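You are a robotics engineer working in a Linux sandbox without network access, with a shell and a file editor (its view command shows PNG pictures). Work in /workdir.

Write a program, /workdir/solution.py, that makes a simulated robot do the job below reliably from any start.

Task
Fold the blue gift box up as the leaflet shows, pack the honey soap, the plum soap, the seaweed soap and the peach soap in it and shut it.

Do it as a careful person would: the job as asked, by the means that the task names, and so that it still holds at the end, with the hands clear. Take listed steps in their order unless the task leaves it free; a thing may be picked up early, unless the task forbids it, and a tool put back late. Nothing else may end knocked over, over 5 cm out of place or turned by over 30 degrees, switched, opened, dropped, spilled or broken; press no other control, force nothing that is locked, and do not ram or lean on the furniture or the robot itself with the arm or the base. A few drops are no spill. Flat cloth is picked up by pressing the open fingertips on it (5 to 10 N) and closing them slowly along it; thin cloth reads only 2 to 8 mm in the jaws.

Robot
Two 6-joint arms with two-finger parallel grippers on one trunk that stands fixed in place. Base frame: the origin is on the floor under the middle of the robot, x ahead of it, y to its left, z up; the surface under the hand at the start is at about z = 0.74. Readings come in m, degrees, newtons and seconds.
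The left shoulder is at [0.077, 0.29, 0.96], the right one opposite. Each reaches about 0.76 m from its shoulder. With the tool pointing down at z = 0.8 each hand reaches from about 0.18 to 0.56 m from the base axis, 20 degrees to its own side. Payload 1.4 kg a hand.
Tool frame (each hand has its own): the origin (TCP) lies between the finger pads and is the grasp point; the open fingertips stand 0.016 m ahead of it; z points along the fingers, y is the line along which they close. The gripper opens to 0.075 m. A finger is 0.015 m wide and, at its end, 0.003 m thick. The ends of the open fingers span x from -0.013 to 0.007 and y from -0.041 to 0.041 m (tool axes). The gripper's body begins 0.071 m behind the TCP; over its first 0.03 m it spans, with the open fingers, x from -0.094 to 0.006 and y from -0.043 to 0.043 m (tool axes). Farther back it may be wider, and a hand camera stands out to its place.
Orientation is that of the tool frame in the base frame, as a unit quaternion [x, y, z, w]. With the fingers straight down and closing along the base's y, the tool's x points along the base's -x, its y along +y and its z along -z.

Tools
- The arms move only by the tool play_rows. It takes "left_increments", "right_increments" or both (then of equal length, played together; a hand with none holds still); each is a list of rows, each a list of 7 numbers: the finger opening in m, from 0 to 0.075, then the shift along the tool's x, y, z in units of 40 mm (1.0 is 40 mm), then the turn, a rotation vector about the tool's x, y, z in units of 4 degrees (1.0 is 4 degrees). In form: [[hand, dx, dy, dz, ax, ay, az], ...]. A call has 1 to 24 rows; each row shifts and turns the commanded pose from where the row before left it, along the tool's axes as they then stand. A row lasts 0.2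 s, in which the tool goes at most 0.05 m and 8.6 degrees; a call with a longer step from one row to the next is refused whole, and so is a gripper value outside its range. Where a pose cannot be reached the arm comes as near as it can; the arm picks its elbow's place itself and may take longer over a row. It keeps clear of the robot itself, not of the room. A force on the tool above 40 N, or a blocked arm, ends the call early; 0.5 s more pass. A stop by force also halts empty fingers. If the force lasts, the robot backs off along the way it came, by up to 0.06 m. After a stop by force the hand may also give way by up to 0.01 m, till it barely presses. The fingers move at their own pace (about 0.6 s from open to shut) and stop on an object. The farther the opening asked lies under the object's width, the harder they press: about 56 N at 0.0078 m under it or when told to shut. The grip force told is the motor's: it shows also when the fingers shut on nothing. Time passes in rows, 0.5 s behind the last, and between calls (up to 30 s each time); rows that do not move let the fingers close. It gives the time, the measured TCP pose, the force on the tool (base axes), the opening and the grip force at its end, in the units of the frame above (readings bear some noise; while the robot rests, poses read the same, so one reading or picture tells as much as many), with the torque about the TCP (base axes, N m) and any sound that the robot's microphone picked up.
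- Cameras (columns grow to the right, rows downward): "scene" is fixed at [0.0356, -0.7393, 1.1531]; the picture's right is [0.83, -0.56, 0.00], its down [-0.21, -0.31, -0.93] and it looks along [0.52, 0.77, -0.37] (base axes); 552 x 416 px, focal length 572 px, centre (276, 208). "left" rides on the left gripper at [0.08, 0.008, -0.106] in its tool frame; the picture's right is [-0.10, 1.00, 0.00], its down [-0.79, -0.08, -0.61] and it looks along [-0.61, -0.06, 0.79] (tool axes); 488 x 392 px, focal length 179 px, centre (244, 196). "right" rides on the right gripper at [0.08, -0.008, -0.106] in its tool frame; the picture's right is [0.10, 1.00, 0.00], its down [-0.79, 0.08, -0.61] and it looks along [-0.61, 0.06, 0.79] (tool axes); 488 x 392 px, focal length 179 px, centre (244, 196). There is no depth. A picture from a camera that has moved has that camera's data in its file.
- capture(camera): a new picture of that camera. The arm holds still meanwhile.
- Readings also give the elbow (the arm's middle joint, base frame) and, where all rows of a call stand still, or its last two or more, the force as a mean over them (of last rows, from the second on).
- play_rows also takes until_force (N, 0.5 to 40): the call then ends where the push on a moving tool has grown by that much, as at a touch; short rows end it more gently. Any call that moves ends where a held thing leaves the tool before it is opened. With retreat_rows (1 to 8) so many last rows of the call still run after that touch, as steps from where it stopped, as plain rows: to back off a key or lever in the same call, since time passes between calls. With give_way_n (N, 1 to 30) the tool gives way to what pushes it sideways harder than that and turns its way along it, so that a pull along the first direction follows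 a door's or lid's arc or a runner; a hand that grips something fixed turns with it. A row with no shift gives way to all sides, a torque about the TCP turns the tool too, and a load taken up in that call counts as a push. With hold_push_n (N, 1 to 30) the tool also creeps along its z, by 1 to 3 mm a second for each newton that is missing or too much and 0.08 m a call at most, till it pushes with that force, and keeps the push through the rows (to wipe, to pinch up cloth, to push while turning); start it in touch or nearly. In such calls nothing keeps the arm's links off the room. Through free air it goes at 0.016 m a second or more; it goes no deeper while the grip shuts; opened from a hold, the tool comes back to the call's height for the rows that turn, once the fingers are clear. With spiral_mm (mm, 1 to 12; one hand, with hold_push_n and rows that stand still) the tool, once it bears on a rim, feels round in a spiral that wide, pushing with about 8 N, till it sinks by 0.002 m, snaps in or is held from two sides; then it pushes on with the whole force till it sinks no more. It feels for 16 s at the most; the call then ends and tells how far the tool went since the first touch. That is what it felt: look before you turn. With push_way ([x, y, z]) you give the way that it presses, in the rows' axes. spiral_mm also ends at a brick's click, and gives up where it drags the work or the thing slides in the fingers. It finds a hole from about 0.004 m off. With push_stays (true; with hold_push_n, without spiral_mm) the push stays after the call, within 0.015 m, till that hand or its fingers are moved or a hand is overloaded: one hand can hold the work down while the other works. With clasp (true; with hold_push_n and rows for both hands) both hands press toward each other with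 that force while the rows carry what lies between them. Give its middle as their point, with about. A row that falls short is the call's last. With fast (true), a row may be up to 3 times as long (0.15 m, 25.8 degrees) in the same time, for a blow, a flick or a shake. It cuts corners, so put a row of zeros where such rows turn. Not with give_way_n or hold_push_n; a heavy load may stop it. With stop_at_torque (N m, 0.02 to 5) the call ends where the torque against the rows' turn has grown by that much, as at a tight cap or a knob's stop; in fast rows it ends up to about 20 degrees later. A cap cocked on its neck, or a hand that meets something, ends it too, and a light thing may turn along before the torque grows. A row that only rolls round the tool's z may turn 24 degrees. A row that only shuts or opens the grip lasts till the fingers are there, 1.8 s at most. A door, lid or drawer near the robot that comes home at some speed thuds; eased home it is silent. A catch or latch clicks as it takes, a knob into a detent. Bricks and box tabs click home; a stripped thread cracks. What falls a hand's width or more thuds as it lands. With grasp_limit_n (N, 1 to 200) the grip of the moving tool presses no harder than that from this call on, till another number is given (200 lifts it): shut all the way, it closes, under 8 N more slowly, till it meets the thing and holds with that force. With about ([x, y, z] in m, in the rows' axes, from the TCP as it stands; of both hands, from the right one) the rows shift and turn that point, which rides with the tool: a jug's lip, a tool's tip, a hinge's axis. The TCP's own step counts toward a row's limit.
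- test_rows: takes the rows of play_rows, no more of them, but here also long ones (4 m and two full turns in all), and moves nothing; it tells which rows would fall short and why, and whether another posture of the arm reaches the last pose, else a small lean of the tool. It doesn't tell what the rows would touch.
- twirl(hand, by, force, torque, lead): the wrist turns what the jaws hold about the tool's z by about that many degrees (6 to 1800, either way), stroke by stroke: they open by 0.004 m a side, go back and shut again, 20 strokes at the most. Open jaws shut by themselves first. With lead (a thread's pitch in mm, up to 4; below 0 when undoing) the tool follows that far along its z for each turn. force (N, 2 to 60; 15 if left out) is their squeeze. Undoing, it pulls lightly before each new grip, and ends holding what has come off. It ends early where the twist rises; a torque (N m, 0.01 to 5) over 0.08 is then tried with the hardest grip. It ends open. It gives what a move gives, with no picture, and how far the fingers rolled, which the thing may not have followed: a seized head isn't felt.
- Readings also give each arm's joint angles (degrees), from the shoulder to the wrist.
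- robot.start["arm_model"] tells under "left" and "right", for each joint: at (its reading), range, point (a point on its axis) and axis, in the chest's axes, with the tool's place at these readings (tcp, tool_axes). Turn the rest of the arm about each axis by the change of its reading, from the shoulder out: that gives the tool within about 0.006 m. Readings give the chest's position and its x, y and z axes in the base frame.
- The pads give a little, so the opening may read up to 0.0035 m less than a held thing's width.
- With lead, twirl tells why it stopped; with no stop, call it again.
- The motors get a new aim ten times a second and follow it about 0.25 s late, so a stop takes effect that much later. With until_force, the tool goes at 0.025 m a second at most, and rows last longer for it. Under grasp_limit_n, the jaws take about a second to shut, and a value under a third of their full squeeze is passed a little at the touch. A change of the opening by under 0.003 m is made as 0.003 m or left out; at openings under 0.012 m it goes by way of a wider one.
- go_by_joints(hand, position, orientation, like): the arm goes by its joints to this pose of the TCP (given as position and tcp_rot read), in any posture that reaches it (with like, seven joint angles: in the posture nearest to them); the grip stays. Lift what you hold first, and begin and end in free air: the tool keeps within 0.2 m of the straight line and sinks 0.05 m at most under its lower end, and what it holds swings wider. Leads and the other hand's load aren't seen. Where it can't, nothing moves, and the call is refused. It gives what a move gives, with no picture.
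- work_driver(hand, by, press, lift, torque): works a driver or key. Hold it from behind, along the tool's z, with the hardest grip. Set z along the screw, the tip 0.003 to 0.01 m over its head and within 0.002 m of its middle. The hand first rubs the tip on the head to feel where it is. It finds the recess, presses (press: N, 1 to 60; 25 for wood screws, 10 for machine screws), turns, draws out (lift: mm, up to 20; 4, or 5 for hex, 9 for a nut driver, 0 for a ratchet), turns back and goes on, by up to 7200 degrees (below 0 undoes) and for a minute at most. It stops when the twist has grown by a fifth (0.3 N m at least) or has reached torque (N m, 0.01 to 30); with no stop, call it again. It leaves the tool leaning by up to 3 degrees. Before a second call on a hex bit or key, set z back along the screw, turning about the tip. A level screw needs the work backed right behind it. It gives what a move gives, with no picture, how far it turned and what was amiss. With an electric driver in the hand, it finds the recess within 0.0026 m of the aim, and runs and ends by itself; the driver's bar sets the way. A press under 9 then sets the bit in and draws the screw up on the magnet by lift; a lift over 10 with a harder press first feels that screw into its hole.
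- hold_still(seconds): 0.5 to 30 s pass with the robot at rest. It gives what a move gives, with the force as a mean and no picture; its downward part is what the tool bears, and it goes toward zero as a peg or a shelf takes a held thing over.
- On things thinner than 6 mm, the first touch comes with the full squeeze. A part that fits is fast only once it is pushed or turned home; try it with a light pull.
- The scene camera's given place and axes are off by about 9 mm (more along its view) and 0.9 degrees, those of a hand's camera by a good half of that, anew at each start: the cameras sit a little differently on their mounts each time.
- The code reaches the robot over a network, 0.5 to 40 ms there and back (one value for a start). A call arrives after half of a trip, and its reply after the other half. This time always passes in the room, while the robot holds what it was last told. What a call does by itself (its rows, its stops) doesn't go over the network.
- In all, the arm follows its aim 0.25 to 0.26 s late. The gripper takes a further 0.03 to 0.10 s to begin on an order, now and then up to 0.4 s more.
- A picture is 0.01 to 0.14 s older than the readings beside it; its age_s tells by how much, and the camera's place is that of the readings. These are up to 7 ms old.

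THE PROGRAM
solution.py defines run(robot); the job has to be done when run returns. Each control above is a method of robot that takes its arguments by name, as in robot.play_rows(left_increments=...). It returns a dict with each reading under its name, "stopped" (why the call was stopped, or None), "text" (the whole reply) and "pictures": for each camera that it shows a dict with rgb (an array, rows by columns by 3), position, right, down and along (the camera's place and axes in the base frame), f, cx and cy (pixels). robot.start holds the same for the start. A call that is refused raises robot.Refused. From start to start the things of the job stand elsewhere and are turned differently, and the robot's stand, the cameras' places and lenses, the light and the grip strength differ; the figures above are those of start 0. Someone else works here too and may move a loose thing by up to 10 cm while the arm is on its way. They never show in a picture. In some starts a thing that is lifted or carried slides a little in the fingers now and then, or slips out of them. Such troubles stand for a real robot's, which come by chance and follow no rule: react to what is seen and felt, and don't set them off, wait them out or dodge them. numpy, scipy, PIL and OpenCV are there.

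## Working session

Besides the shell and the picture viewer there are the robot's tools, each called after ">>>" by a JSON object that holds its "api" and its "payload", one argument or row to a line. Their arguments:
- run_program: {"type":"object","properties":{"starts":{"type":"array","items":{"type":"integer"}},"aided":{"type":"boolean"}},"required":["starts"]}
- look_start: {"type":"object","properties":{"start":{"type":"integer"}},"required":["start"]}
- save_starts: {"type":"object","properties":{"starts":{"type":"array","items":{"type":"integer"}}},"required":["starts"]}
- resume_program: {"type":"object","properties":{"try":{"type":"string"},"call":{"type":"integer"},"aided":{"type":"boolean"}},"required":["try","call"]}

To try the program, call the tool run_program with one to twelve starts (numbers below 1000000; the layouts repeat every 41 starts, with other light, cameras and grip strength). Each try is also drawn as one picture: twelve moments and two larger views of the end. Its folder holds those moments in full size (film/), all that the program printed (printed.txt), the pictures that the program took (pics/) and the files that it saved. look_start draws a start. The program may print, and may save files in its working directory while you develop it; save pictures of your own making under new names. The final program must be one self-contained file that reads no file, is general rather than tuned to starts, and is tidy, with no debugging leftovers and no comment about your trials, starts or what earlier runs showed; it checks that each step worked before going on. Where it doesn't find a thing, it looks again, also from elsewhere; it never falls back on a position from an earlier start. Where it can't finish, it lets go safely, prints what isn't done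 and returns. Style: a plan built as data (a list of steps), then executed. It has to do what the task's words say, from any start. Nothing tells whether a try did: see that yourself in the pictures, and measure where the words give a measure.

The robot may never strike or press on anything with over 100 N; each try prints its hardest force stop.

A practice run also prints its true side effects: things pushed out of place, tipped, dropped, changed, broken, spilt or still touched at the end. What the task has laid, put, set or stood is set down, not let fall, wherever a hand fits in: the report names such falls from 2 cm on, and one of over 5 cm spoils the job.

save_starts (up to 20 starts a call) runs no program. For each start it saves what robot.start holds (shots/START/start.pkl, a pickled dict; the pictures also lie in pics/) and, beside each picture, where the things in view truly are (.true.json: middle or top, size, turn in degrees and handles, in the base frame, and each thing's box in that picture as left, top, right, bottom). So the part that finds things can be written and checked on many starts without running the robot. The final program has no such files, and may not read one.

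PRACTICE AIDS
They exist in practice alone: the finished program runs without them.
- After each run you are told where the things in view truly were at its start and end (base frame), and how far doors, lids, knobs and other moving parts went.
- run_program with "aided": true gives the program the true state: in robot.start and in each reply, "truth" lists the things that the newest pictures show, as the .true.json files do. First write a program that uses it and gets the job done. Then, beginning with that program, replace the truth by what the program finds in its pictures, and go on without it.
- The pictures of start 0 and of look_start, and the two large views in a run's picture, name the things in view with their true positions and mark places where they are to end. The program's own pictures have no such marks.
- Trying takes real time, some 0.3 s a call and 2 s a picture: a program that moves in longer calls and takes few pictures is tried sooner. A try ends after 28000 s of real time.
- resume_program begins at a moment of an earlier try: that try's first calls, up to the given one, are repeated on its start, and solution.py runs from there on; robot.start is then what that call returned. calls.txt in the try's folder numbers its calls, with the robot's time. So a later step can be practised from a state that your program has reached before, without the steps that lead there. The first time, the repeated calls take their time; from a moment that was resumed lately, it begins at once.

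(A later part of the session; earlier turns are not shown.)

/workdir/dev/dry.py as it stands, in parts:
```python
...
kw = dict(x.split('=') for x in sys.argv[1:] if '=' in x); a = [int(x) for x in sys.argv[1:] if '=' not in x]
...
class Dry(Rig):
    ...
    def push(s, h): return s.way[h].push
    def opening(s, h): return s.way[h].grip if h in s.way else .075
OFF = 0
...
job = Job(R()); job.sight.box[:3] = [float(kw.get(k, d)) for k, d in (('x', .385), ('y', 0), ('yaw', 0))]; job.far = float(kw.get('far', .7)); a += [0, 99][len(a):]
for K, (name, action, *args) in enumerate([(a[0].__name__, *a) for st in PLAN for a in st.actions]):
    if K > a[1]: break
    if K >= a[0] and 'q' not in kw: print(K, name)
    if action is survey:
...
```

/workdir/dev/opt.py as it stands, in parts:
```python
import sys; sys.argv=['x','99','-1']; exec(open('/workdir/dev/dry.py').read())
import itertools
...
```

```bash
cd /workdir && sed -i 's/def opening(s, h): return s.way\[h\].grip if/def opening(s, h): return max(.005, s.way[h].grip) if/' dev/dry.py; python dev/dry.py 31 47 else=1 yaw=-6 x=.40 q=1;  python - <<'E'
import re
s=open('/workdir/dev/dry.py').read()
s=s.replace("    if K > a[1]: break","    if K > a[1]: break\n    if K == 32 and 'sq' in kw: job.sight.box[:3] = eval(kw['sq'])"); open('/workdir/dev/dry.py','w').write(s)
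E
python dev/dry.py 32 32 sq=.40,-.01,-8
```

```text
    release 1193 {'l low cam': 21}
    back_off 991 {'l low cam': 21}
    follow 1008 {'l wrist/tuck': 3}
    set_down 977 {'l wrist/tuck': 0, 'l wrist/lid': 5}
    set_down 979 {'l wrist/lid': 5, 'l wrist/tuck': 0}
    straddle_side 1330 {'r low cam': 24}
    follow 1008 {'r wrist/tuck': 3}
    set_down 977 {'r wrist/tuck': 0, 'r wrist/lid': 5}
    set_down 979 {'r wrist/lid': 5, 'r wrist/tuck': 0}
    follow 1008 {'l wrist/tuck': 6}
    set_down 977 {'l wrist/tuck': 3}
    set_down 979 {'l wrist/tuck': 3}
    follow 1008 {'r wrist/tuck': 6}
    set_down 977 {'r wrist/tuck': 3}
    set_down 979 {'r wrist/tuck': 3}
    fold_tuck 1482 {'l J4': 5}
    bear 995 {'l J4': 5}
    free_tuck 1471 {'l J4': 5}
32 square_up
```

```bash
cd /workdir; python dev/mk.py watch=46-47 cam=left
```

```text
(no output)
```

>>> {"api": "run_program", "payload": {
  "starts": [1,2,4,5,8,9,10,12,21,26],
  "aided": true
}}

```text
start 1: the program ran to its end; ended at 707 s after 481 calls; force stops 0; side effects: none; picture: runs/093_start1/film.png
truly, at the start (base frame, m): blue gift box middle [0.444, 0.04, 0.75], turned -90.0 degrees; honey soap middle [0.33, 0.335, 0.758], turned -41.0 degrees; blue gift box inside top [0.448, 0.04, 0.751], turned -90.0 degrees; plum soap middle [0.526, -0.326, 0.758], turned 73.0 degrees; seaweed soap middle [0.388, 0.405, 0.758], turned 166.0 degrees; peach soap middle [0.44, -0.282, 0.758], turned 54.0 degrees; blue gift box left front ear middle [0.36, 0.158, 0.75], turned to -0.0 degrees (shut 90.0, open 0.0); blue gift box left wall top middle [0.444, 0.198, 0.75], turned to -0.0 degrees (shut 90.0, open 0.0); blue gift box left inner wall middle [0.444, 0.23, 0.75],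 turned to -0.0 degrees (shut 90.0, open 0.0); blue gift box left outer wall middle [0.444, 0.166, 0.75], turned to 0.0 degrees (shut 90.0, open 0.0); blue gift box front wall middle [0.358, 0.04, 0.75], turned to 0.0 degrees (shut 90.0, open 0.0); blue gift box right front ear middle [0.36, -0.078, 0.75], turned to -0.0 degrees (shut 90.0, open 0.0); blue gift box left back ear middle [0.528, 0.158, 0.75], turned to 0.0 degrees (shut 90.0, open 0.0); blue gift box right outer wall middle [0.444, -0.086, 0.75], turned to 0.0 degrees (shut 90.0, open 0.0); blue gift box back wall middle [0.53, 0.04, 0.75], turned to -0.0 degrees (shut 90.0, open 0.0); blue gift box right wall top middle [0.444, -0.118, 0.75], turned to -0.0 degrees (shut 90.0, open 0.0)
truly, at the end (base frame, m): blue gift box middle [0.404, -0.008, 0.75], turned -90.0 degrees; honey soap middle [0.405, 0.057, 0.76], turned 180.0 degrees; blue gift box inside top [0.408, -0.008, 0.751], turned -90.0 degrees; plum soap middle [0.403, -0.072, 0.76], turned 179.0 degrees; seaweed soap middle [0.403, 0.013, 0.76], turned 4.0 degrees; peach soap middle [0.44, -0.282, 0.758], turned 54.0 degrees; blue gift box left lid wing middle [0.476, 0.102, 0.864], turned to 0.1 degrees (shut 90.0, open 0.0); blue gift box right lid wing middle [0.477, -0.118, 0.863], turned to -6.6 degrees (shut 90.0, open 0.0); blue gift box right wall top middle [0.403, -0.102, 0.81], turned to 86.8 degrees (shut 90.0, open 0.0); blue gift box left wall top middle [0.404, 0.086, 0.81], turned to 86.2 degrees (shut 90.0, open 0.0); blue gift box right outer wall middle [0.403, -0.104, 0.78], turned to 89.6 degrees (shut 90.0, open 0.0); blue gift box right back ear middle [0.434, -0.102, 0.778], turned to 89.5 degrees (shut 90.0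, open 0.0); blue gift box left back ear middle [0.435, 0.086, 0.778], turned to 89.5 degrees (shut 90.0, open 0.0); blue gift box left outer wall middle [0.404, 0.088, 0.78], turned to 89.6 degrees (shut 90.0, open 0.0); blue gift box right inner wall middle [0.403, -0.099, 0.781], turned to 92.5 degrees (shut 90.0, open 0.0); blue gift box left inner wall middle [0.404, 0.083, 0.781], turned to 93.1 degrees (shut 90.0, open 0.0)
truly, parts that move: blue gift box left front ear turns from 90 (shut) to 0 (open) degrees: -0 at the start, -77.8 to 172 on the way, 89.5 at the end; blue gift box left wall top turns from 90 (shut) to 0 (open) degrees: -0 at the start, -0.2 to 87.4 on the way, 86.2 at the end; blue gift box left inner wall turns from 90 (shut) to 0 (open) degrees: -0 at the start, -0 to 135.7 on the way, 93.1 at the end; blue gift box left outer wall turns from 90 (shut) to 0 (open) degrees: 0 at the start, 0 to 90.4 on the way, 89.6 at the end; blue gift box front wall turns from 90 (shut) to 0 (open) degrees: 0 at the start, 0 to 165.4 on the way, 89.2 at the end; blue gift box right front ear turns from 90 (shut) to 0 (open) degrees: -0 at the start, -77.8 to 172 on the way, 89.5 at the end; blue gift box left back ear turns from 90 (shut) to 0 (open) degrees: 0 at the start, -1.3 to 172 on the way, 89.5 at the end; blue gift box right outer wall turns from 90 (shut) to 0 (open) degrees: 0 at the start, 0 to 90.4 on the way, 89.6 at the end

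start 2: the program ran to its end; ended at 790 s after 529 calls; force stops 0; side effects: none; picture: runs/093_start2/film.png
truly, at the start (base frame, m): blue gift box middle [0.47, 0.121, 0.75], turned -92.0 degrees; honey soap middle [0.578, 0.412, 0.758], turned -31.0 degrees; blue gift box inside top [0.474, 0.121, 0.751], turned -92.0 degrees; plum soap middle [0.604, -0.144, 0.758], turned 56.0 degrees; seaweed soap middle [0.502, 0.469, 0.758], turned -161.0 degrees; peach soap middle [0.541, -0.26, 0.758], turned 66.0 degrees; blue gift box left front ear middle [0.39, 0.242, 0.75], turned to -0.0 degrees (shut 90.0, open 0.0); blue gift box front wall middle [0.384, 0.124, 0.75], turned to 0.0 degrees (shut 90.0, open 0.0); blue gift box left outer wall middle [0.475, 0.247, 0.75], turned to 0.0 degrees (shut 90.0, open 0.0); blue gift box left wall top middle [0.476, 0.279, 0.75], turned to -0.0 degrees (shut 90.0, open 0.0); blue gift box left inner wall middle [0.477, 0.311, 0.75], turned to -0.0 degrees (shut 90.0, open 0.0); blue gift box right front ear middle [0.381, 0.006, 0.75], turned to -0.0 degrees (shut 90.0, open 0.0); blue gift box left back ear middle [0.559, 0.236, 0.75], turned to 0.0 degrees (shut 90.0, open 0.0); gift box work board middle [0.528, 0.09, 0.744], turned -90.0 degrees; blue gift box back wall middle [0.556, 0.118, 0.75], turned to -0.0 degrees (shut 90.0, open 0.0); blue gift box right outer wall middle [0.465, -0.005, 0.75], turned to 0.0 degrees (shut 90.0, open 0.0)
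truly, at the end (base frame, m): blue gift box right wall top middle [0.399, -0.094, 0.81], turned to 88.2 degrees (shut 90.0, open 0.0); blue gift box left wall top middle [0.399, 0.093, 0.81], turned to 92.8 degrees (shut 90.0, open 0.0); blue gift box right outer wall middle [0.399, -0.097, 0.78], turned to 89.6 degrees (shut 90.0, open 0.0); blue gift box right lid wing middle [0.399, -0.088, 0.785], turned to 89.4 degrees (shut 90.0, open 0.0); blue gift box left outer wall middle [0.399, 0.096, 0.78], turned to 89.6 degrees (shut 90.0, open 0.0); blue gift box right inner wall middle [0.399, -0.091, 0.781], turned to 91.1 degrees (shut 90.0, open 0.0); blue gift box left lid wing middle [0.399, 0.087, 0.785], turned to 89.1 degrees (shut 90.0, open 0.0); blue gift box left inner wall middle [0.399, 0.09, 0.78], turned to 86.5 degrees (shut 90.0, open 0.0); gift box work board middle [0.528, 0.09, 0.744], turned -90.0 degrees; blue gift box lid middle [0.4, -0.001, 0.808], turned to 91.5 degrees (shut 90.0, open 0.0); blue gift box tuck flap middle [0.345, 0.0, 0.779], turned to 88.0 degrees (shut 90.0, open 0.0); blue gift box front wall middle [0.343, 0.0, 0.78], turned to 89.4 degrees (shut 90.0, open 0.0)
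truly, parts that move: blue gift box left front ear turns from 90 (shut) to 0 (open) degrees: -0 at the start, -77.7 to 172 on the way, 89.5 at the end; blue gift box front wall turns from 90 (shut) to 0 (open) degrees: 0 at the start, 0 to 165.4 on the way, 89.4 at the end; blue gift box left outer wall turns from 90 (shut) to 0 (open) degrees: 0 at the start, 0 to 90.4 on the way, 89.6 at the end; blue gift box left wall top turns from 90 (shut) to 0 (open) degrees: -0 at the start, -0.3 to 94.1 on the way, 92.8 at the end; blue gift box left inner wall turns from 90 (shut) to 0 (open) degrees: -0 at the start, -0 to 137 on the way, 86.5 at the end; blue gift box right front ear turns from 90 (shut) to 0 (open) degrees: -0 at the start, -77.7 to 172 on the way, 89.5 at the end; blue gift box left back ear turns from 90 (shut) to 0 (open) degrees: 0 at the start, -3.4 to 172 on the way, 89.5 at the end; blue gift box back wall turns from 90 (shut) to 0 (open) degrees: -0 at the start, -0 to 139.3 on the way, 90.7 at the end

start 4: the program ran to its end; ended at 621 s after 402 calls; force stops 0; side effects: none; picture: runs/093_start4/film.png
truly, at the start (base frame, m): blue gift box middle [0.415, -0.051, 0.75], turned -131.0 degrees; honey soap middle [0.298, 0.276, 0.758], turned -78.0 degrees; blue gift box inside top [0.418, -0.054, 0.751], turned -131.0 degrees; plum soap middle [0.403, -0.44, 0.758], turned 42.0 degrees; seaweed soap middle [0.326, 0.202, 0.758], turned -165.0 degrees; peach soap middle [0.526, -0.34, 0.758], turned 6.0 degrees; blue gift box right wall top middle [0.312, -0.171, 0.75], turned to -0.0 degrees (shut 90.0, open 0.0); blue gift box right outer wall middle [0.333, -0.147, 0.75], turned to 0.0 degrees (shut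 90.0, open 0.0); blue gift box right inner wall middle [0.291, -0.195, 0.75], turned to -0.0 degrees (shut 90.0, open 0.0); blue gift box right back ear middle [0.402, -0.196, 0.75], turned to 0.0 degrees (shut 90.0, open 0.0); blue gift box front wall middle [0.35, 0.005, 0.75], turned to 0.0 degrees (shut 90.0, open 0.0); blue gift box right front ear middle [0.274, -0.086, 0.75], turned to -0.0 degrees (shut 90.0, open 0.0); blue gift box right lid wing middle [0.474, -0.247, 0.75], turned to 0.0 degrees (shut 90.0, open 0.0); blue gift box back wall middle [0.48, -0.107, 0.75], turned to -0.0 degrees (shut 90.0, open 0.0); blue gift box left front ear middle [0.428, 0.094, 0.75], turned to -0.0 degrees (shut 90.0, open 0.0); gift box work board middle [0.478, -0.06, 0.744], turned -90.0 degrees
truly, at the end (base frame, m): blue gift box middle [0.284, 0.21, 0.805], turned -165.0 degrees; honey soap middle [0.46, 0.317, 0.758], turned -69.0 degrees; blue gift box inside top [0.284, 0.209, 0.801], turned -165.0 degrees; plum soap middle [0.403, -0.44, 0.758], turned 42.0 degrees; seaweed soap middle [0.411, 0.41, 0.749], turned -158.0 degrees; peach soap middle [0.526, -0.34, 0.758], turned 7.0 degrees; blue gift box left wall top middle [0.428, 0.2, 0.813], turned to 2.4 degrees (shut 90.0, open 0.0); blue gift box left outer wall middle [0.401, 0.218, 0.809], turned to 49.5 degrees (shut 90.0, open 0.0); blue gift box left inner wall middle [0.425, 0.17, 0.818], turned to 62.7 degrees (shut 90.0, open 0.0); blue gift box left back ear middle [0.384, 0.202, 0.779], turned to 87.2 degrees (shut 90.0, open 0.0); blue gift box front wall middle [0.289, 0.192, 0.866], turned to 89.6 degrees (shut 90.0, open 0.0); blue gift box left lid wing middle [0.423, 0.118, 0.756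], turned to 0.0 degrees (shut 90.0, open 0.0); blue gift box back wall middle [0.294, 0.172, 0.755], turned to 89.5 degrees (shut 90.0, open 0.0); gift box work board middle [0.478, -0.06, 0.744], turned -90.0 degrees; blue gift box lid middle [0.316, 0.091, 0.757], turned to -13.0 degrees (shut 90.0, open 0.0); blue gift box right outer wall middle [0.199, 0.157, 0.81], turned to 89.6 degrees (shut 90.0, open 0.0)
truly, parts that move: blue gift box right wall top turns from 90 (shut) to 0 (open) degrees: -0 at the start, -0.3 to 88.1 on the way, 86.6 at the end; blue gift box right outer wall turns from 90 (shut) to 0 (open) degrees: 0 at the start, 0 to 90.5 on the way, 89.6 at the end; blue gift box right inner wall turns from 90 (shut) to 0 (open) degrees: -0 at the start, -0 to 143.3 on the way, 92.7 at the end; blue gift box right back ear turns from 90 (shut) to 0 (open) degrees: 0 at the start, -3 to 172 on the way, 89.9 at the end; blue gift box front wall turns from 90 (shut) to 0 (open) degrees: 0 at the start, 0 to 165.4 on the way, 89.6 at the end; blue gift box right front ear turns from 90 (shut) to 0 (open) degrees: -0 at the start, -77.9 to 172 on the way, 89.5 at the end; blue gift box right lid wing turns from 90 (shut) to 0 (open) degrees: 0 at the start, -71.8 to 82.4 on the way, -11.3 at the end; blue gift box back wall turns from 90 (shut) to 0 (open) degrees: -0 at the start, -0 to 138.9 on the way, 89.5 at the end

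start 5: the program ran to its end; ended at 806 s after 535 calls; force stops 0; side effects: none; picture: runs/093_start5/film.png
truly, at the start (base frame, m): blue gift box middle [0.432, 0.005, 0.75], turned -44.0 degrees; honey soap middle [0.557, 0.348, 0.758], turned -1.0 degrees; blue gift box inside top [0.435, 0.008, 0.751], turned -44.0 degrees; plum soap middle [0.306, -0.199, 0.758], turned 107.0 degrees; seaweed soap middle [0.379, 0.458, 0.758], turned -149.0 degrees; peach soap middle [0.518, -0.294, 0.758], turned 36.0 degrees; blue gift box front wall middle [0.373, -0.057, 0.75], turned to 0.0 degrees (shut 90.0, open 0.0); blue gift box left front ear middle [0.288, 0.025, 0.75], turned to -0.0 degrees (shut 90.0, open 0.0); blue gift box right front ear middle [0.46, -0.138, 0.75], turned to -0.0 degrees (shut 90.0, open 0.0); blue gift box left outer wall middle [0.341, 0.092, 0.75], turned to 0.0 degrees (shut 90.0, open 0.0); blue gift box right outer wall middle [0.523, -0.082, 0.75], turned to 0.0 degrees (shut 90.0, open 0.0); blue gift box left wall top middle [0.317, 0.114, 0.75], turned to -0.0 degrees (shut 90.0, open 0.0); blue gift box right wall top middle [0.547, -0.104, 0.75], turned to -0.0 degrees (shut 90.0, open 0.0); blue gift box left inner wall middle [0.294, 0.136, 0.75], turned to -0.0 degrees (shut 90.0, open 0.0); blue gift box back wall middle [0.491, 0.067, 0.75], turned to -0.0 degrees (shut 90.0, open 0.0); blue gift box right inner wall middle [0.57, -0.126, 0.75], turned to -0.0 degrees (shut 90.0, open 0.0)
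truly, at the end (base frame, m): blue gift box right wall top middle [0.355, -0.102, 0.81], turned to 89.6 degrees (shut 90.0, open 0.0); blue gift box left wall top middle [0.369, 0.085, 0.81], turned to 95.6 degrees (shut 90.0, open 0.0); blue gift box right outer wall middle [0.355, -0.104, 0.78], turned to 89.6 degrees (shut 90.0, open 0.0); blue gift box right lid wing middle [0.355, -0.095, 0.785], turned to 89.9 degrees (shut 90.0, open 0.0); blue gift box right inner wall middle [0.355, -0.099, 0.781], turned to 89.7 degrees (shut 90.0, open 0.0); blue gift box left outer wall middle [0.369, 0.088, 0.78], turned to 89.6 degrees (shut 90.0, open 0.0); blue gift box left lid wing middle [0.368, 0.079, 0.785], turned to 89.7 degrees (shut 90.0, open 0.0); blue gift box left inner wall middle [0.369, 0.083, 0.78], turned to 83.7 degrees (shut 90.0, open 0.0); gift box work board middle [0.478, 0.09, 0.744], turned -90.0 degrees; blue gift box lid middle [0.362, -0.008, 0.808], turned to 90.9 degrees (shut 90.0, open 0.0); blue gift box back wall middle [0.417, -0.012, 0.78], turned to 91.3 degrees (shut 90.0, open 0.0); blue gift box tuck flap middle [0.308, -0.004, 0.779], turned to 88.7 degrees (shut 90.0, open 0.0); blue gift box front wall middle [0.306, -0.004, 0.78], turned to 89.1 degrees (shut 90.0, open 0.0); gift box leaflet middle [0.833, 0.091, 0.873], turned -93.0 degrees
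truly, parts that move: blue gift box front wall turns from 90 (shut) to 0 (open) degrees: 0 at the start, 0 to 165.5 on the way, 89.1 at the end; blue gift box left front ear turns from 90 (shut) to 0 (open) degrees: -0 at the start, -78 to 172 on the way, 89.5 at the end; blue gift box right front ear turns from 90 (shut) to 0 (open) degrees: -0 at the start, -78 to 172 on the way, 89.5 at the end; blue gift box left outer wall turns from 90 (shut) to 0 (open) degrees: 0 at the start, 0 to 90.4 on the way, 89.6 at the end; blue gift box right outer wall turns from 90 (shut) to 0 (open) degrees: 0 at the start, 0 to 90.4 on the way, 89.6 at the end; blue gift box left wall top turns from 90 (shut) to 0 (open) degrees: -0 at the start, -0.3 to 96.9 on the way, 95.6 at the end; blue gift box right wall top turns from 90 (shut) to 0 (open) degrees: -0 at the start, -0.2 to 90.7 on the way, 89.6 at the end; blue gift box left inner wall turns from 90 (shut) to 0 (open) degrees: -0 at the start, -0 to 141.7 on the way, 83.7 at the end

start 8: the program ran to its end; ended at 777 s after 527 calls; force stops 0; side effects: none; picture: runs/093_start8/film.png
truly, at the start (base frame, m): blue gift box middle [0.444, 0.04, 0.75], turned -90.0 degrees; honey soap middle [0.616, 0.274, 0.758], turned 46.0 degrees; blue gift box inside top [0.448, 0.04, 0.751], turned -90.0 degrees; plum soap middle [0.419, -0.224, 0.758], turned -10.0 degrees; seaweed soap middle [0.455, 0.388, 0.758], turned 130.0 degrees; peach soap middle [0.596, -0.22, 0.758], turned 47.0 degrees; blue gift box right front ear middle [0.36, -0.078, 0.75], turned to -0.0 degrees (shut 90.0, open 0.0); blue gift box left front ear middle [0.36, 0.158, 0.75], turned to -0.0 degrees (shut 90.0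, open 0.0); blue gift box right outer wall middle [0.444, -0.086, 0.75], turned to 0.0 degrees (shut 90.0, open 0.0); blue gift box right wall top middle [0.444, -0.118, 0.75], turned to -0.0 degrees (shut 90.0, open 0.0); blue gift box left inner wall middle [0.444, 0.23, 0.75], turned to -0.0 degrees (shut 90.0, open 0.0); blue gift box left wall top middle [0.444, 0.198, 0.75], turned to -0.0 degrees (shut 90.0, open 0.0); blue gift box right inner wall middle [0.444, -0.15, 0.75], turned to -0.0 degrees (shut 90.0, open 0.0); blue gift box left outer wall middle [0.444, 0.166, 0.75], turned to 0.0 degrees (shut 90.0, open 0.0); blue gift box front wall middle [0.358, 0.04, 0.75], turned to 0.0 degrees (shut 90.0, open 0.0); blue gift box right back ear middle [0.528, -0.078, 0.75], turned to 0.0 degrees (shut 90.0, open 0.0)
truly, at the end (base frame, m): blue gift box left wall top middle [0.375, 0.106, 0.81], turned to 84.7 degrees (shut 90.0, open 0.0); blue gift box right wall top middle [0.382, -0.082, 0.81], turned to 90.0 degrees (shut 90.0, open 0.0); blue gift box right outer wall middle [0.382, -0.084, 0.78], turned to 89.6 degrees (shut 90.0, open 0.0); blue gift box left outer wall middle [0.375, 0.108, 0.78], turned to 89.6 degrees (shut 90.0, open 0.0); blue gift box right lid wing middle [0.381, -0.075, 0.785], turned to 89.7 degrees (shut 90.0, open 0.0); blue gift box left lid wing middle [0.375, 0.1, 0.785], turned to 89.0 degrees (shut 90.0, open 0.0); blue gift box right inner wall middle [0.382, -0.079, 0.781], turned to 89.3 degrees (shut 90.0, open 0.0); blue gift box left inner wall middle [0.375, 0.103, 0.781], turned to 94.6 degrees (shut 90.0, open 0.0); blue gift box lid middle [0.379, 0.012, 0.808], turned to 91.5 degrees (shut 90.0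, open 0.0); blue gift box back wall middle [0.434, 0.014, 0.78], turned to 90.7 degrees (shut 90.0, open 0.0); gift box work board middle [0.528, 0.04, 0.744], turned -90.0 degrees; blue gift box front wall middle [0.322, 0.01, 0.78], turned to 89.3 degrees (shut 90.0, open 0.0)
truly, parts that move: blue gift box right front ear turns from 90 (shut) to 0 (open) degrees: -0 at the start, -77.2 to 172 on the way, 89.5 at the end; blue gift box left front ear turns from 90 (shut) to 0 (open) degrees: -0 at the start, -77.2 to 172 on the way, 89.5 at the end; blue gift box right outer wall turns from 90 (shut) to 0 (open) degrees: 0 at the start, 0 to 90.5 on the way, 89.6 at the end; blue gift box right wall top turns from 90 (shut) to 0 (open) degrees: -0 at the start, -0.3 to 92 on the way, 90 at the end; blue gift box left inner wall turns from 90 (shut) to 0 (open) degrees: -0 at the start, -0 to 124.1 on the way, 94.6 at the end; blue gift box left wall top turns from 90 (shut) to 0 (open) degrees: -0 at the start, -0.3 to 87.5 on the way, 84.7 at the end; blue gift box right inner wall turns from 90 (shut) to 0 (open) degrees: -0 at the start, -0 to 142.9 on the way, 89.3 at the end; blue gift box left outer wall turns from 90 (shut) to 0 (open) degrees: 0 at the start, 0 to 90.5 on the way, 89.6 at the end

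start 9: the program ran to its end; ended at 804 s after 532 calls; force stops 2, the hardest at 40 N; side effects: none; picture: runs/093_start9/film.png
truly, at the start (base frame, m): blue gift box middle [0.444, 0.04, 0.75], turned -90.0 degrees; honey soap middle [0.593, 0.247, 0.758], turned -168.0 degrees; blue gift box inside top [0.448, 0.04, 0.751], turned -90.0 degrees; plum soap middle [0.591, -0.195, 0.758], turned 50.0 degrees; seaweed soap middle [0.569, 0.38, 0.758], turned -136.0 degrees; peach soap middle [0.385, -0.225, 0.758], turned 141.0 degrees; blue gift box right front ear middle [0.36, -0.078, 0.75], turned to -0.0 degrees (shut 90.0, open 0.0); blue gift box front wall middle [0.358, 0.04, 0.75], turned to 0.0 degrees (shut 90.0, open 0.0); blue gift box right outer wall middle [0.444, -0.086, 0.75], turned to 0.0 degrees (shut 90.0, open 0.0); blue gift box right wall top middle [0.444, -0.118, 0.75], turned to -0.0 degrees (shut 90.0, open 0.0); blue gift box right inner wall middle [0.444, -0.15, 0.75], turned to -0.0 degrees (shut 90.0, open 0.0); blue gift box left front ear middle [0.36, 0.158, 0.75], turned to -0.0 degrees (shut 90.0, open 0.0); blue gift box right back ear middle [0.528, -0.078, 0.75], turned to 0.0 degrees (shut 90.0, open 0.0); blue gift box back wall middle [0.53, 0.04, 0.75], turned to -0.0 degrees (shut 90.0, open 0.0); gift box work board middle [0.528, 0.04, 0.744], turned -90.0 degrees; blue gift box left outer wall middle [0.444, 0.166, 0.75], turned to 0.0 degrees (shut 90.0, open 0.0)
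truly, at the end (base frame, m): blue gift box middle [0.479, -0.005, 0.75], turned -89.0 degrees; honey soap middle [0.502, 0.058, 0.76], turned -179.0 degrees; blue gift box inside top [0.483, -0.005, 0.751], turned -89.0 degrees; plum soap middle [0.504, -0.067, 0.76], turned 180.0 degrees; seaweed soap middle [0.499, 0.02, 0.76], turned -175.0 degrees; peach soap middle [0.483, -0.021, 0.76], turned 180.0 degrees; blue gift box left lid wing middle [0.485, 0.083, 0.848], turned to 88.4 degrees (shut 90.0, open 0.0); blue gift box right lid wing middle [0.488, -0.093, 0.848], turned to 89.5 degrees (shut 90.0, open 0.0); blue gift box left wall top middle [0.477, 0.088, 0.81], turned to 93.3 degrees (shut 90.0, open 0.0); blue gift box right wall top middle [0.48, -0.099, 0.81], turned to 89.7 degrees (shut 90.0, open 0.0); blue gift box left outer wall middle [0.477, 0.091, 0.78], turned to 89.6 degrees (shut 90.0, open 0.0); blue gift box left inner wall middle [0.477, 0.085, 0.78], turned to 86.0 degrees (shut 90.0, open 0.0); blue gift box right outer wall middle [0.48, -0.101, 0.78], turned to 89.6 degrees (shut 90.0, open 0.0); blue gift box right inner wall middle [0.48, -0.096, 0.781], turned to 89.6 degrees (shut 90.0, open 0.0); blue gift box tuck flap middle [0.466, -0.006, 0.929], turned to 1.4 degrees (shut 90.0, open 0.0); blue gift box lid middle [0.507, -0.005, 0.858], turned to 28.1 degrees (shut 90.0, open 0.0)
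truly, parts that move: blue gift box right front ear turns from 90 (shut) to 0 (open) degrees: -0 at the start, -78.3 to 172 on the way, 89.5 at the end; blue gift box front wall turns from 90 (shut) to 0 (open) degrees: 0 at the start, 0 to 165.5 on the way, 89.5 at the end; blue gift box right outer wall turns from 90 (shut) to 0 (open) degrees: 0 at the start, 0 to 90.4 on the way, 89.6 at the end; blue gift box right wall top turns from 90 (shut) to 0 (open) degrees: -0 at the start, -0.2 to 90.9 on the way, 89.7 at the end; blue gift box right inner wall turns from 90 (shut) to 0 (open) degrees: -0 at the start, -0 to 122.5 on the way, 89.6 at the end; blue gift box left front ear turns from 90 (shut) to 0 (open) degrees: -0 at the start, -78.3 to 172 on the way, 89.5 at the end; blue gift box right back ear turns from 90 (shut) to 0 (open) degrees: 0 at the start, -1.5 to 172 on the way, 89.5 at the end; blue gift box back wall turns from 90 (shut) to 0 (open) degrees: -0 at the start, -0 to 138.1 on the way, 91.2 at the end

start 10: the program ran to its end; ended at 779 s after 524 calls; force stops 0; side effects: none; picture: runs/093_start10/film.png
truly, at the start (base frame, m): blue gift box middle [0.395, 0.092, 0.75], turned -90.0 degrees; honey soap middle [0.572, 0.325, 0.758], turned -68.0 degrees; blue gift box inside top [0.399, 0.092, 0.751], turned -90.0 degrees; plum soap middle [0.344, -0.265, 0.758], turned 87.0 degrees; seaweed soap middle [0.331, 0.361, 0.758], turned -112.0 degrees; peach soap middle [0.285, -0.159, 0.758], turned -90.0 degrees; blue gift box left front ear middle [0.311, 0.21, 0.75], turned to -0.0 degrees (shut 90.0, open 0.0); blue gift box right front ear middle [0.311, -0.026, 0.75], turned to -0.0 degrees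 (shut 90.0, open 0.0); blue gift box left outer wall middle [0.395, 0.218, 0.75], turned to 0.0 degrees (shut 90.0, open 0.0); blue gift box left wall top middle [0.395, 0.25, 0.75], turned to -0.0 degrees (shut 90.0, open 0.0); blue gift box left inner wall middle [0.395, 0.282, 0.75], turned to -0.0 degrees (shut 90.0, open 0.0); blue gift box right wall top middle [0.395, -0.067, 0.75], turned to -0.0 degrees (shut 90.0, open 0.0); blue gift box right outer wall middle [0.395, -0.034, 0.75], turned to 0.0 degrees (shut 90.0, open 0.0); blue gift box right inner wall middle [0.395, -0.098, 0.75], turned to -0.0 degrees (shut 90.0, open 0.0); blue gift box front wall middle [0.31, 0.092, 0.75], turned to 0.0 degrees (shut 90.0, open 0.0); blue gift box left back ear middle [0.48, 0.21, 0.75], turned to 0.0 degrees (shut 90.0, open 0.0)
truly, at the end (base frame, m): blue gift box right wall top middle [0.398, -0.096, 0.81], turned to 86.3 degrees (shut 90.0, open 0.0); blue gift box left wall top middle [0.405, 0.091, 0.81], turned to 86.1 degrees (shut 90.0, open 0.0); blue gift box right outer wall middle [0.398, -0.098, 0.78], turned to 89.6 degrees (shut 90.0, open 0.0); blue gift box left outer wall middle [0.405, 0.094, 0.78], turned to 89.6 degrees (shut 90.0, open 0.0); blue gift box right lid wing middle [0.398, -0.09, 0.785], turned to 89.3 degrees (shut 90.0, open 0.0); blue gift box right inner wall middle [0.398, -0.093, 0.781], turned to 93.0 degrees (shut 90.0, open 0.0); blue gift box left lid wing middle [0.404, 0.085, 0.785], turned to 89.2 degrees (shut 90.0, open 0.0); blue gift box left inner wall middle [0.405, 0.089, 0.781], turned to 93.2 degrees (shut 90.0, open 0.0); gift box work board middle [0.48, 0.092, 0.744], turned -90.0 degrees; blue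 gift box lid middle [0.402, -0.002, 0.808], turned to 91.5 degrees (shut 90.0, open 0.0); blue gift box back wall middle [0.457, -0.004, 0.78], turned to 90.7 degrees (shut 90.0, open 0.0); blue gift box tuck flap middle [0.347, 0.0, 0.779], turned to 88.0 degrees (shut 90.0, open 0.0); blue gift box front wall middle [0.345, 0.0, 0.78], turned to 89.3 degrees (shut 90.0, open 0.0); gift box leaflet middle [0.83, 0.055, 0.873], turned -92.0 degrees
truly, parts that move: blue gift box left front ear turns from 90 (shut) to 0 (open) degrees: -0 at the start, -77.4 to 172 on the way, 89.5 at the end; blue gift box right front ear turns from 90 (shut) to 0 (open) degrees: -0 at the start, -77.4 to 172 on the way, 89.5 at the end; blue gift box left outer wall turns from 90 (shut) to 0 (open) degrees: 0 at the start, 0 to 90.4 on the way, 89.6 at the end; blue gift box left wall top turns from 90 (shut) to 0 (open) degrees: -0 at the start, -0.2 to 87.4 on the way, 86.1 at the end; blue gift box left inner wall turns from 90 (shut) to 0 (open) degrees: -0 at the start, -0 to 134 on the way, 93.2 at the end; blue gift box right wall top turns from 90 (shut) to 0 (open) degrees: -0 at the start, -0.2 to 87.5 on the way, 86.3 at the end; blue gift box right outer wall turns from 90 (shut) to 0 (open) degrees: 0 at the start, 0 to 90.5 on the way, 89.6 at the end; blue gift box right inner wall turns from 90 (shut) to 0 (open) degrees: -0 at the start, -0 to 127.2 on the way, 93 at the end

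start 12: the program ran to its end; ended at 827 s after 562 calls; force stops 0; side effects: none; picture: runs/093_start12/film.png
truly, at the start (base frame, m): blue gift box middle [0.344, 0.14, 0.75], turned -90.0 degrees; honey soap middle [0.436, 0.338, 0.758], turned -27.0 degrees; blue gift box inside top [0.348, 0.14, 0.751], turned -90.0 degrees; plum soap middle [0.226, -0.179, 0.758], turned -140.0 degrees; seaweed soap middle [0.447, 0.517, 0.758], turned 63.0 degrees; peach soap middle [0.358, -0.182, 0.758], turned 113.0 degrees; blue gift box left wall top middle [0.344, 0.298, 0.75], turned to -0.0 degrees (shut 90.0, open 0.0); blue gift box right front ear middle [0.26, 0.022, 0.75], turned to -0.0 degrees (shut 90.0, open 0.0); blue gift box left inner wall middle [0.344, 0.33, 0.75], turned to -0.0 degrees (shut 90.0, open 0.0); blue gift box left outer wall middle [0.344, 0.266, 0.75], turned to 0.0 degrees (shut 90.0, open 0.0); blue gift box left front ear middle [0.26, 0.258, 0.75], turned to -0.0 degrees (shut 90.0, open 0.0); blue gift box right wall top middle [0.344, -0.018, 0.75], turned to -0.0 degrees (shut 90.0, open 0.0); blue gift box right outer wall middle [0.344, 0.014, 0.75], turned to 0.0 degrees (shut 90.0, open 0.0); blue gift box right inner wall middle [0.344, -0.05, 0.75], turned to -0.0 degrees (shut 90.0, open 0.0); blue gift box left back ear middle [0.428, 0.258, 0.75], turned to 0.0 degrees (shut 90.0, open 0.0); blue gift box front wall middle [0.258, 0.14, 0.75], turned to 0.0 degrees (shut 90.0, open 0.0)
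truly, at the end (base frame, m): blue gift box right wall top middle [0.371, -0.099, 0.81], turned to 90.3 degrees (shut 90.0, open 0.0); blue gift box left wall top middle [0.374, 0.088, 0.81], turned to 86.4 degrees (shut 90.0, open 0.0); gift box work board middle [0.428, 0.14, 0.744], turned -90.0 degrees; blue gift box right outer wall middle [0.371, -0.102, 0.78], turned to 89.6 degrees (shut 90.0, open 0.0); blue gift box right lid wing middle [0.37, -0.094, 0.785], turned to 89.0 degrees (shut 90.0, open 0.0); blue gift box right inner wall middle [0.371, -0.097, 0.78], turned to 89.1 degrees (shut 90.0, open 0.0); blue gift box left outer wall middle [0.374, 0.09, 0.78], turned to 89.6 degrees (shut 90.0, open 0.0); blue gift box left lid wing middle [0.374, 0.082, 0.785], turned to 89.0 degrees (shut 90.0, open 0.0); blue gift box left inner wall middle [0.374, 0.085, 0.781], turned to 92.9 degrees (shut 90.0, open 0.0); blue gift box lid middle [0.373, -0.006, 0.808], turned to 91.5 degrees (shut 90.0, open 0.0); blue gift box tuck flap middle [0.318, -0.005, 0.779], turned to 88.0 degrees (shut 90.0, open 0.0); blue gift box front wall middle [0.316, -0.005, 0.78], turned to 89.3 degrees (shut 90.0, open 0.0); gift box leaflet middle [0.781, 0.025, 0.873], turned -90.0 degrees
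truly, parts that move: blue gift box left wall top turns from 90 (shut) to 0 (open) degrees: -0 at the start, -0.2 to 87.6 on the way, 86.4 at the end; blue gift box right front ear turns from 90 (shut) to 0 (open) degrees: -0 at the start, -78.3 to 172 on the way, 89.5 at the end; blue gift box left inner wall turns from 90 (shut) to 0 (open) degrees: -0 at the start, -0 to 141.5 on the way, 92.9 at the end; blue gift box left outer wall turns from 90 (shut) to 0 (open) degrees: 0 at the start, 0 to 90.5 on the way, 89.6 at the end; blue gift box left front ear turns from 90 (shut) to 0 (open) degrees: -0 at the start, -78.3 to 172 on the way, 89.5 at the end; blue gift box right wall top turns from 90 (shut) to 0 (open) degrees: -0 at the start, -0.3 to 92.4 on the way, 90.3 at the end; blue gift box right outer wall turns from 90 (shut) to 0 (open) degrees: 0 at the start, 0 to 90.4 on the way, 89.6 at the end; blue gift box right inner wall turns from 90 (shut) to 0 (open) degrees: -0 at the start, -0 to 120.4 on the way, 89.1 at the end

start 21: the program ran to its end; ended at 821 s after 564 calls; force stops 0; side effects: none; picture: runs/093_start21/film.png
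truly, at the start (base frame, m): blue gift box middle [0.344, 0.09, 0.75], turned -90.0 degrees; honey soap middle [0.436, 0.333, 0.758], turned -46.0 degrees; blue gift box inside top [0.348, 0.09, 0.751], turned -90.0 degrees; plum soap middle [0.236, -0.124, 0.758], turned 148.0 degrees; seaweed soap middle [0.423, 0.484, 0.758], turned -26.0 degrees; peach soap middle [0.49, -0.2, 0.758], turned -46.0 degrees; blue gift box right front ear middle [0.26, -0.028, 0.75], turned to -0.0 degrees (shut 90.0, open 0.0); blue gift box right outer wall middle [0.344, -0.036, 0.75], turned to 0.0 degrees (shut 90.0, open 0.0); blue gift box right wall top middle [0.344, -0.068, 0.75], turned to -0.0 degrees (shut 90.0, open 0.0); blue gift box right inner wall middle [0.344, -0.1, 0.75], turned to -0.0 degrees (shut 90.0, open 0.0); blue gift box front wall middle [0.258, 0.09, 0.75], turned to 0.0 degrees (shut 90.0, open 0.0); blue gift box right back ear middle [0.428, -0.028, 0.75], turned to 0.0 degrees (shut 90.0, open 0.0); blue gift box left inner wall middle [0.344, 0.28, 0.75], turned to -0.0 degrees (shut 90.0, open 0.0); blue gift box left wall top middle [0.344, 0.248, 0.75], turned to -0.0 degrees (shut 90.0, open 0.0); blue gift box left outer wall middle [0.344, 0.216, 0.75], turned to 0.0 degrees (shut 90.0, open 0.0); blue gift box left front ear middle [0.26, 0.208, 0.75], turned to -0.0 degrees (shut 90.0, open 0.0)
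truly, at the end (base frame, m): blue gift box left wall top middle [0.398, 0.101, 0.81], turned to 86.2 degrees (shut 90.0, open 0.0); blue gift box right wall top middle [0.401, -0.086, 0.81], turned to 85.9 degrees (shut 90.0, open 0.0); blue gift box left outer wall middle [0.398, 0.103, 0.78], turned to 89.6 degrees (shut 90.0, open 0.0); blue gift box right outer wall middle [0.401, -0.089, 0.78], turned to 89.6 degrees (shut 90.0, open 0.0); blue gift box left lid wing middle [0.398, 0.095, 0.785], turned to 89.7 degrees (shut 90.0, open 0.0); blue gift box left inner wall middle [0.398, 0.098, 0.781], turned to 93.1 degrees (shut 90.0, open 0.0); blue gift box right lid wing middle [0.4, -0.08, 0.785], turned to 89.0 degrees (shut 90.0, open 0.0); blue gift box right inner wall middle [0.401, -0.083, 0.781], turned to 93.4 degrees (shut 90.0, open 0.0); gift box work board middle [0.428, 0.09, 0.744], turned -90.0 degrees; blue gift box lid middle [0.4, 0.007, 0.808], turned to 91.5 degrees (shut 90.0, open 0.0); blue gift box tuck flap middle [0.345, 0.007, 0.779], turned to 88.0 degrees (shut 90.0, open 0.0); blue gift box front wall middle [0.343, 0.007, 0.78], turned to 89.3 degrees (shut 90.0, open 0.0); gift box leaflet middle [0.791, 0.066, 0.873], turned -88.0 degrees
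truly, parts that move: blue gift box right front ear turns from 90 (shut) to 0 (open) degrees: -0 at the start, -77.6 to 172 on the way, 89.5 at the end; blue gift box right outer wall turns from 90 (shut) to 0 (open) degrees: 0 at the start, 0 to 90.4 on the way, 89.6 at the end; blue gift box right wall top turns from 90 (shut) to 0 (open) degrees: -0 at the start, -0.3 to 87.6 on the way, 85.9 at the end; blue gift box right inner wall turns from 90 (shut) to 0 (open) degrees: -0 at the start, -0 to 123.3 on the way, 93.4 at the end; blue gift box front wall turns from 90 (shut) to 0 (open) degrees: 0 at the start, 0 to 165.4 on the way, 89.3 at the end; blue gift box right back ear turns from 90 (shut) to 0 (open) degrees: 0 at the start, -1.3 to 172 on the way, 89.5 at the end; blue gift box left inner wall turns from 90 (shut) to 0 (open) degrees: -0 at the start, -0 to 140.8 on the way, 93.1 at the end; blue gift box left wall top turns from 90 (shut) to 0 (open) degrees: -0 at the start, -0.4 to 86.3 on the way, 86.2 at the end

start 26: the program ran to its end; ended at 896 s after 653 calls; force stops 0; side effects: none; picture: runs/093_start26/film.png
truly, at the start (base frame, m): blue gift box middle [0.431, 0.089, 0.75], turned 23.0 degrees; honey soap middle [0.263, 0.414, 0.758], turned 29.0 degrees; blue gift box inside top [0.43, 0.092, 0.751], turned 23.0 degrees; plum soap middle [0.389, -0.136, 0.758], turned -3.0 degrees; seaweed soap middle [0.496, 0.379, 0.758], turned 172.0 degrees; peach soap middle [0.521, -0.188, 0.758], turned -149.0 degrees; blue gift box lid middle [0.364, 0.246, 0.75], turned to 0.0 degrees (shut 90.0, open 0.0); blue gift box left lid wing middle [0.262, 0.204, 0.75], turned to 0.0 degrees (shut 90.0, open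 0.0); blue gift box tuck flap middle [0.332, 0.321, 0.75], turned to 0.0 degrees (shut 90.0, open 0.0); blue gift box back wall middle [0.397, 0.168, 0.75], turned to -0.0 degrees (shut 90.0, open 0.0); blue gift box left back ear middle [0.289, 0.12, 0.75], turned to 0.0 degrees (shut 90.0, open 0.0); blue gift box right lid wing middle [0.464, 0.29, 0.75], turned to 0.0 degrees (shut 90.0, open 0.0); gift box work board middle [0.431, 0.111, 0.744], turned -90.0 degrees; blue gift box right back ear middle [0.506, 0.213, 0.75], turned to 0.0 degrees (shut 90.0, open 0.0); blue gift box left outer wall middle [0.315, 0.039, 0.75], turned to 0.0 degrees (shut 90.0, open 0.0); blue gift box left wall top middle [0.286, 0.026, 0.75], turned to -0.0 degrees (shut 90.0, open 0.0)
truly, at the end (base frame, m): blue gift box left wall top middle [0.391, 0.091, 0.81], turned to 87.5 degrees (shut 90.0, open 0.0); blue gift box right wall top middle [0.387, -0.097, 0.81], turned to 87.7 degrees (shut 90.0, open 0.0); blue gift box left outer wall middle [0.391, 0.093, 0.78], turned to 89.6 degrees (shut 90.0, open 0.0); blue gift box right outer wall middle [0.387, -0.099, 0.78], turned to 89.6 degrees (shut 90.0, open 0.0); blue gift box left lid wing middle [0.391, 0.085, 0.785], turned to 89.6 degrees (shut 90.0, open 0.0); blue gift box left inner wall middle [0.391, 0.088, 0.781], turned to 91.8 degrees (shut 90.0, open 0.0); blue gift box right lid wing middle [0.387, -0.091, 0.785], turned to 89.1 degrees (shut 90.0, open 0.0); blue gift box right inner wall middle [0.387, -0.094, 0.781], turned to 91.6 degrees (shut 90.0, open 0.0); gift box work board middle [0.432, 0.11, 0.744], turned -90.0 degrees; blue gift box lid middle [0.389, -0.003, 0.808], turned to 91.5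 degrees (shut 90.0, open 0.0); blue gift box tuck flap middle [0.335, -0.002, 0.779], turned to 88.0 degrees (shut 90.0, open 0.0); blue gift box front wall middle [0.333, -0.002, 0.78], turned to 89.3 degrees (shut 90.0, open 0.0); gift box leaflet middle [0.771, 0.13, 0.873], turned -89.0 degrees
truly, parts that move: blue gift box lid turns from 90 (shut) to 0 (open) degrees: 0 at the start, -29.6 to 91.5 on the way, 91.5 at the end; blue gift box left lid wing turns from 90 (shut) to 0 (open) degrees: 0 at the start, 0 to 172 on the way, 89.6 at the end; blue gift box tuck flap turns from 90 (shut) to 0 (open) degrees: 0 at the start, -1 to 115.9 on the way, 88 at the end; blue gift box back wall turns from 90 (shut) to 0 (open) degrees: -0 at the start, -0.1 to 138.5 on the way, 91.3 at the end; blue gift box left back ear turns from 90 (shut) to 0 (open) degrees: 0 at the start, -2.3 to 172 on the way, 89.5 at the end; blue gift box right lid wing turns from 90 (shut) to 0 (open) degrees: 0 at the start, -64.8 to 172 on the way, 89.1 at the end; blue gift box right back ear turns from 90 (shut) to 0 (open) degrees: 0 at the start, -2.3 to 172 on the way, 89.5 at the end; blue gift box left outer wall turns from 90 (shut) to 0 (open) degrees: 0 at the start, 0 to 90.5 on the way, 89.6 at the end
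```

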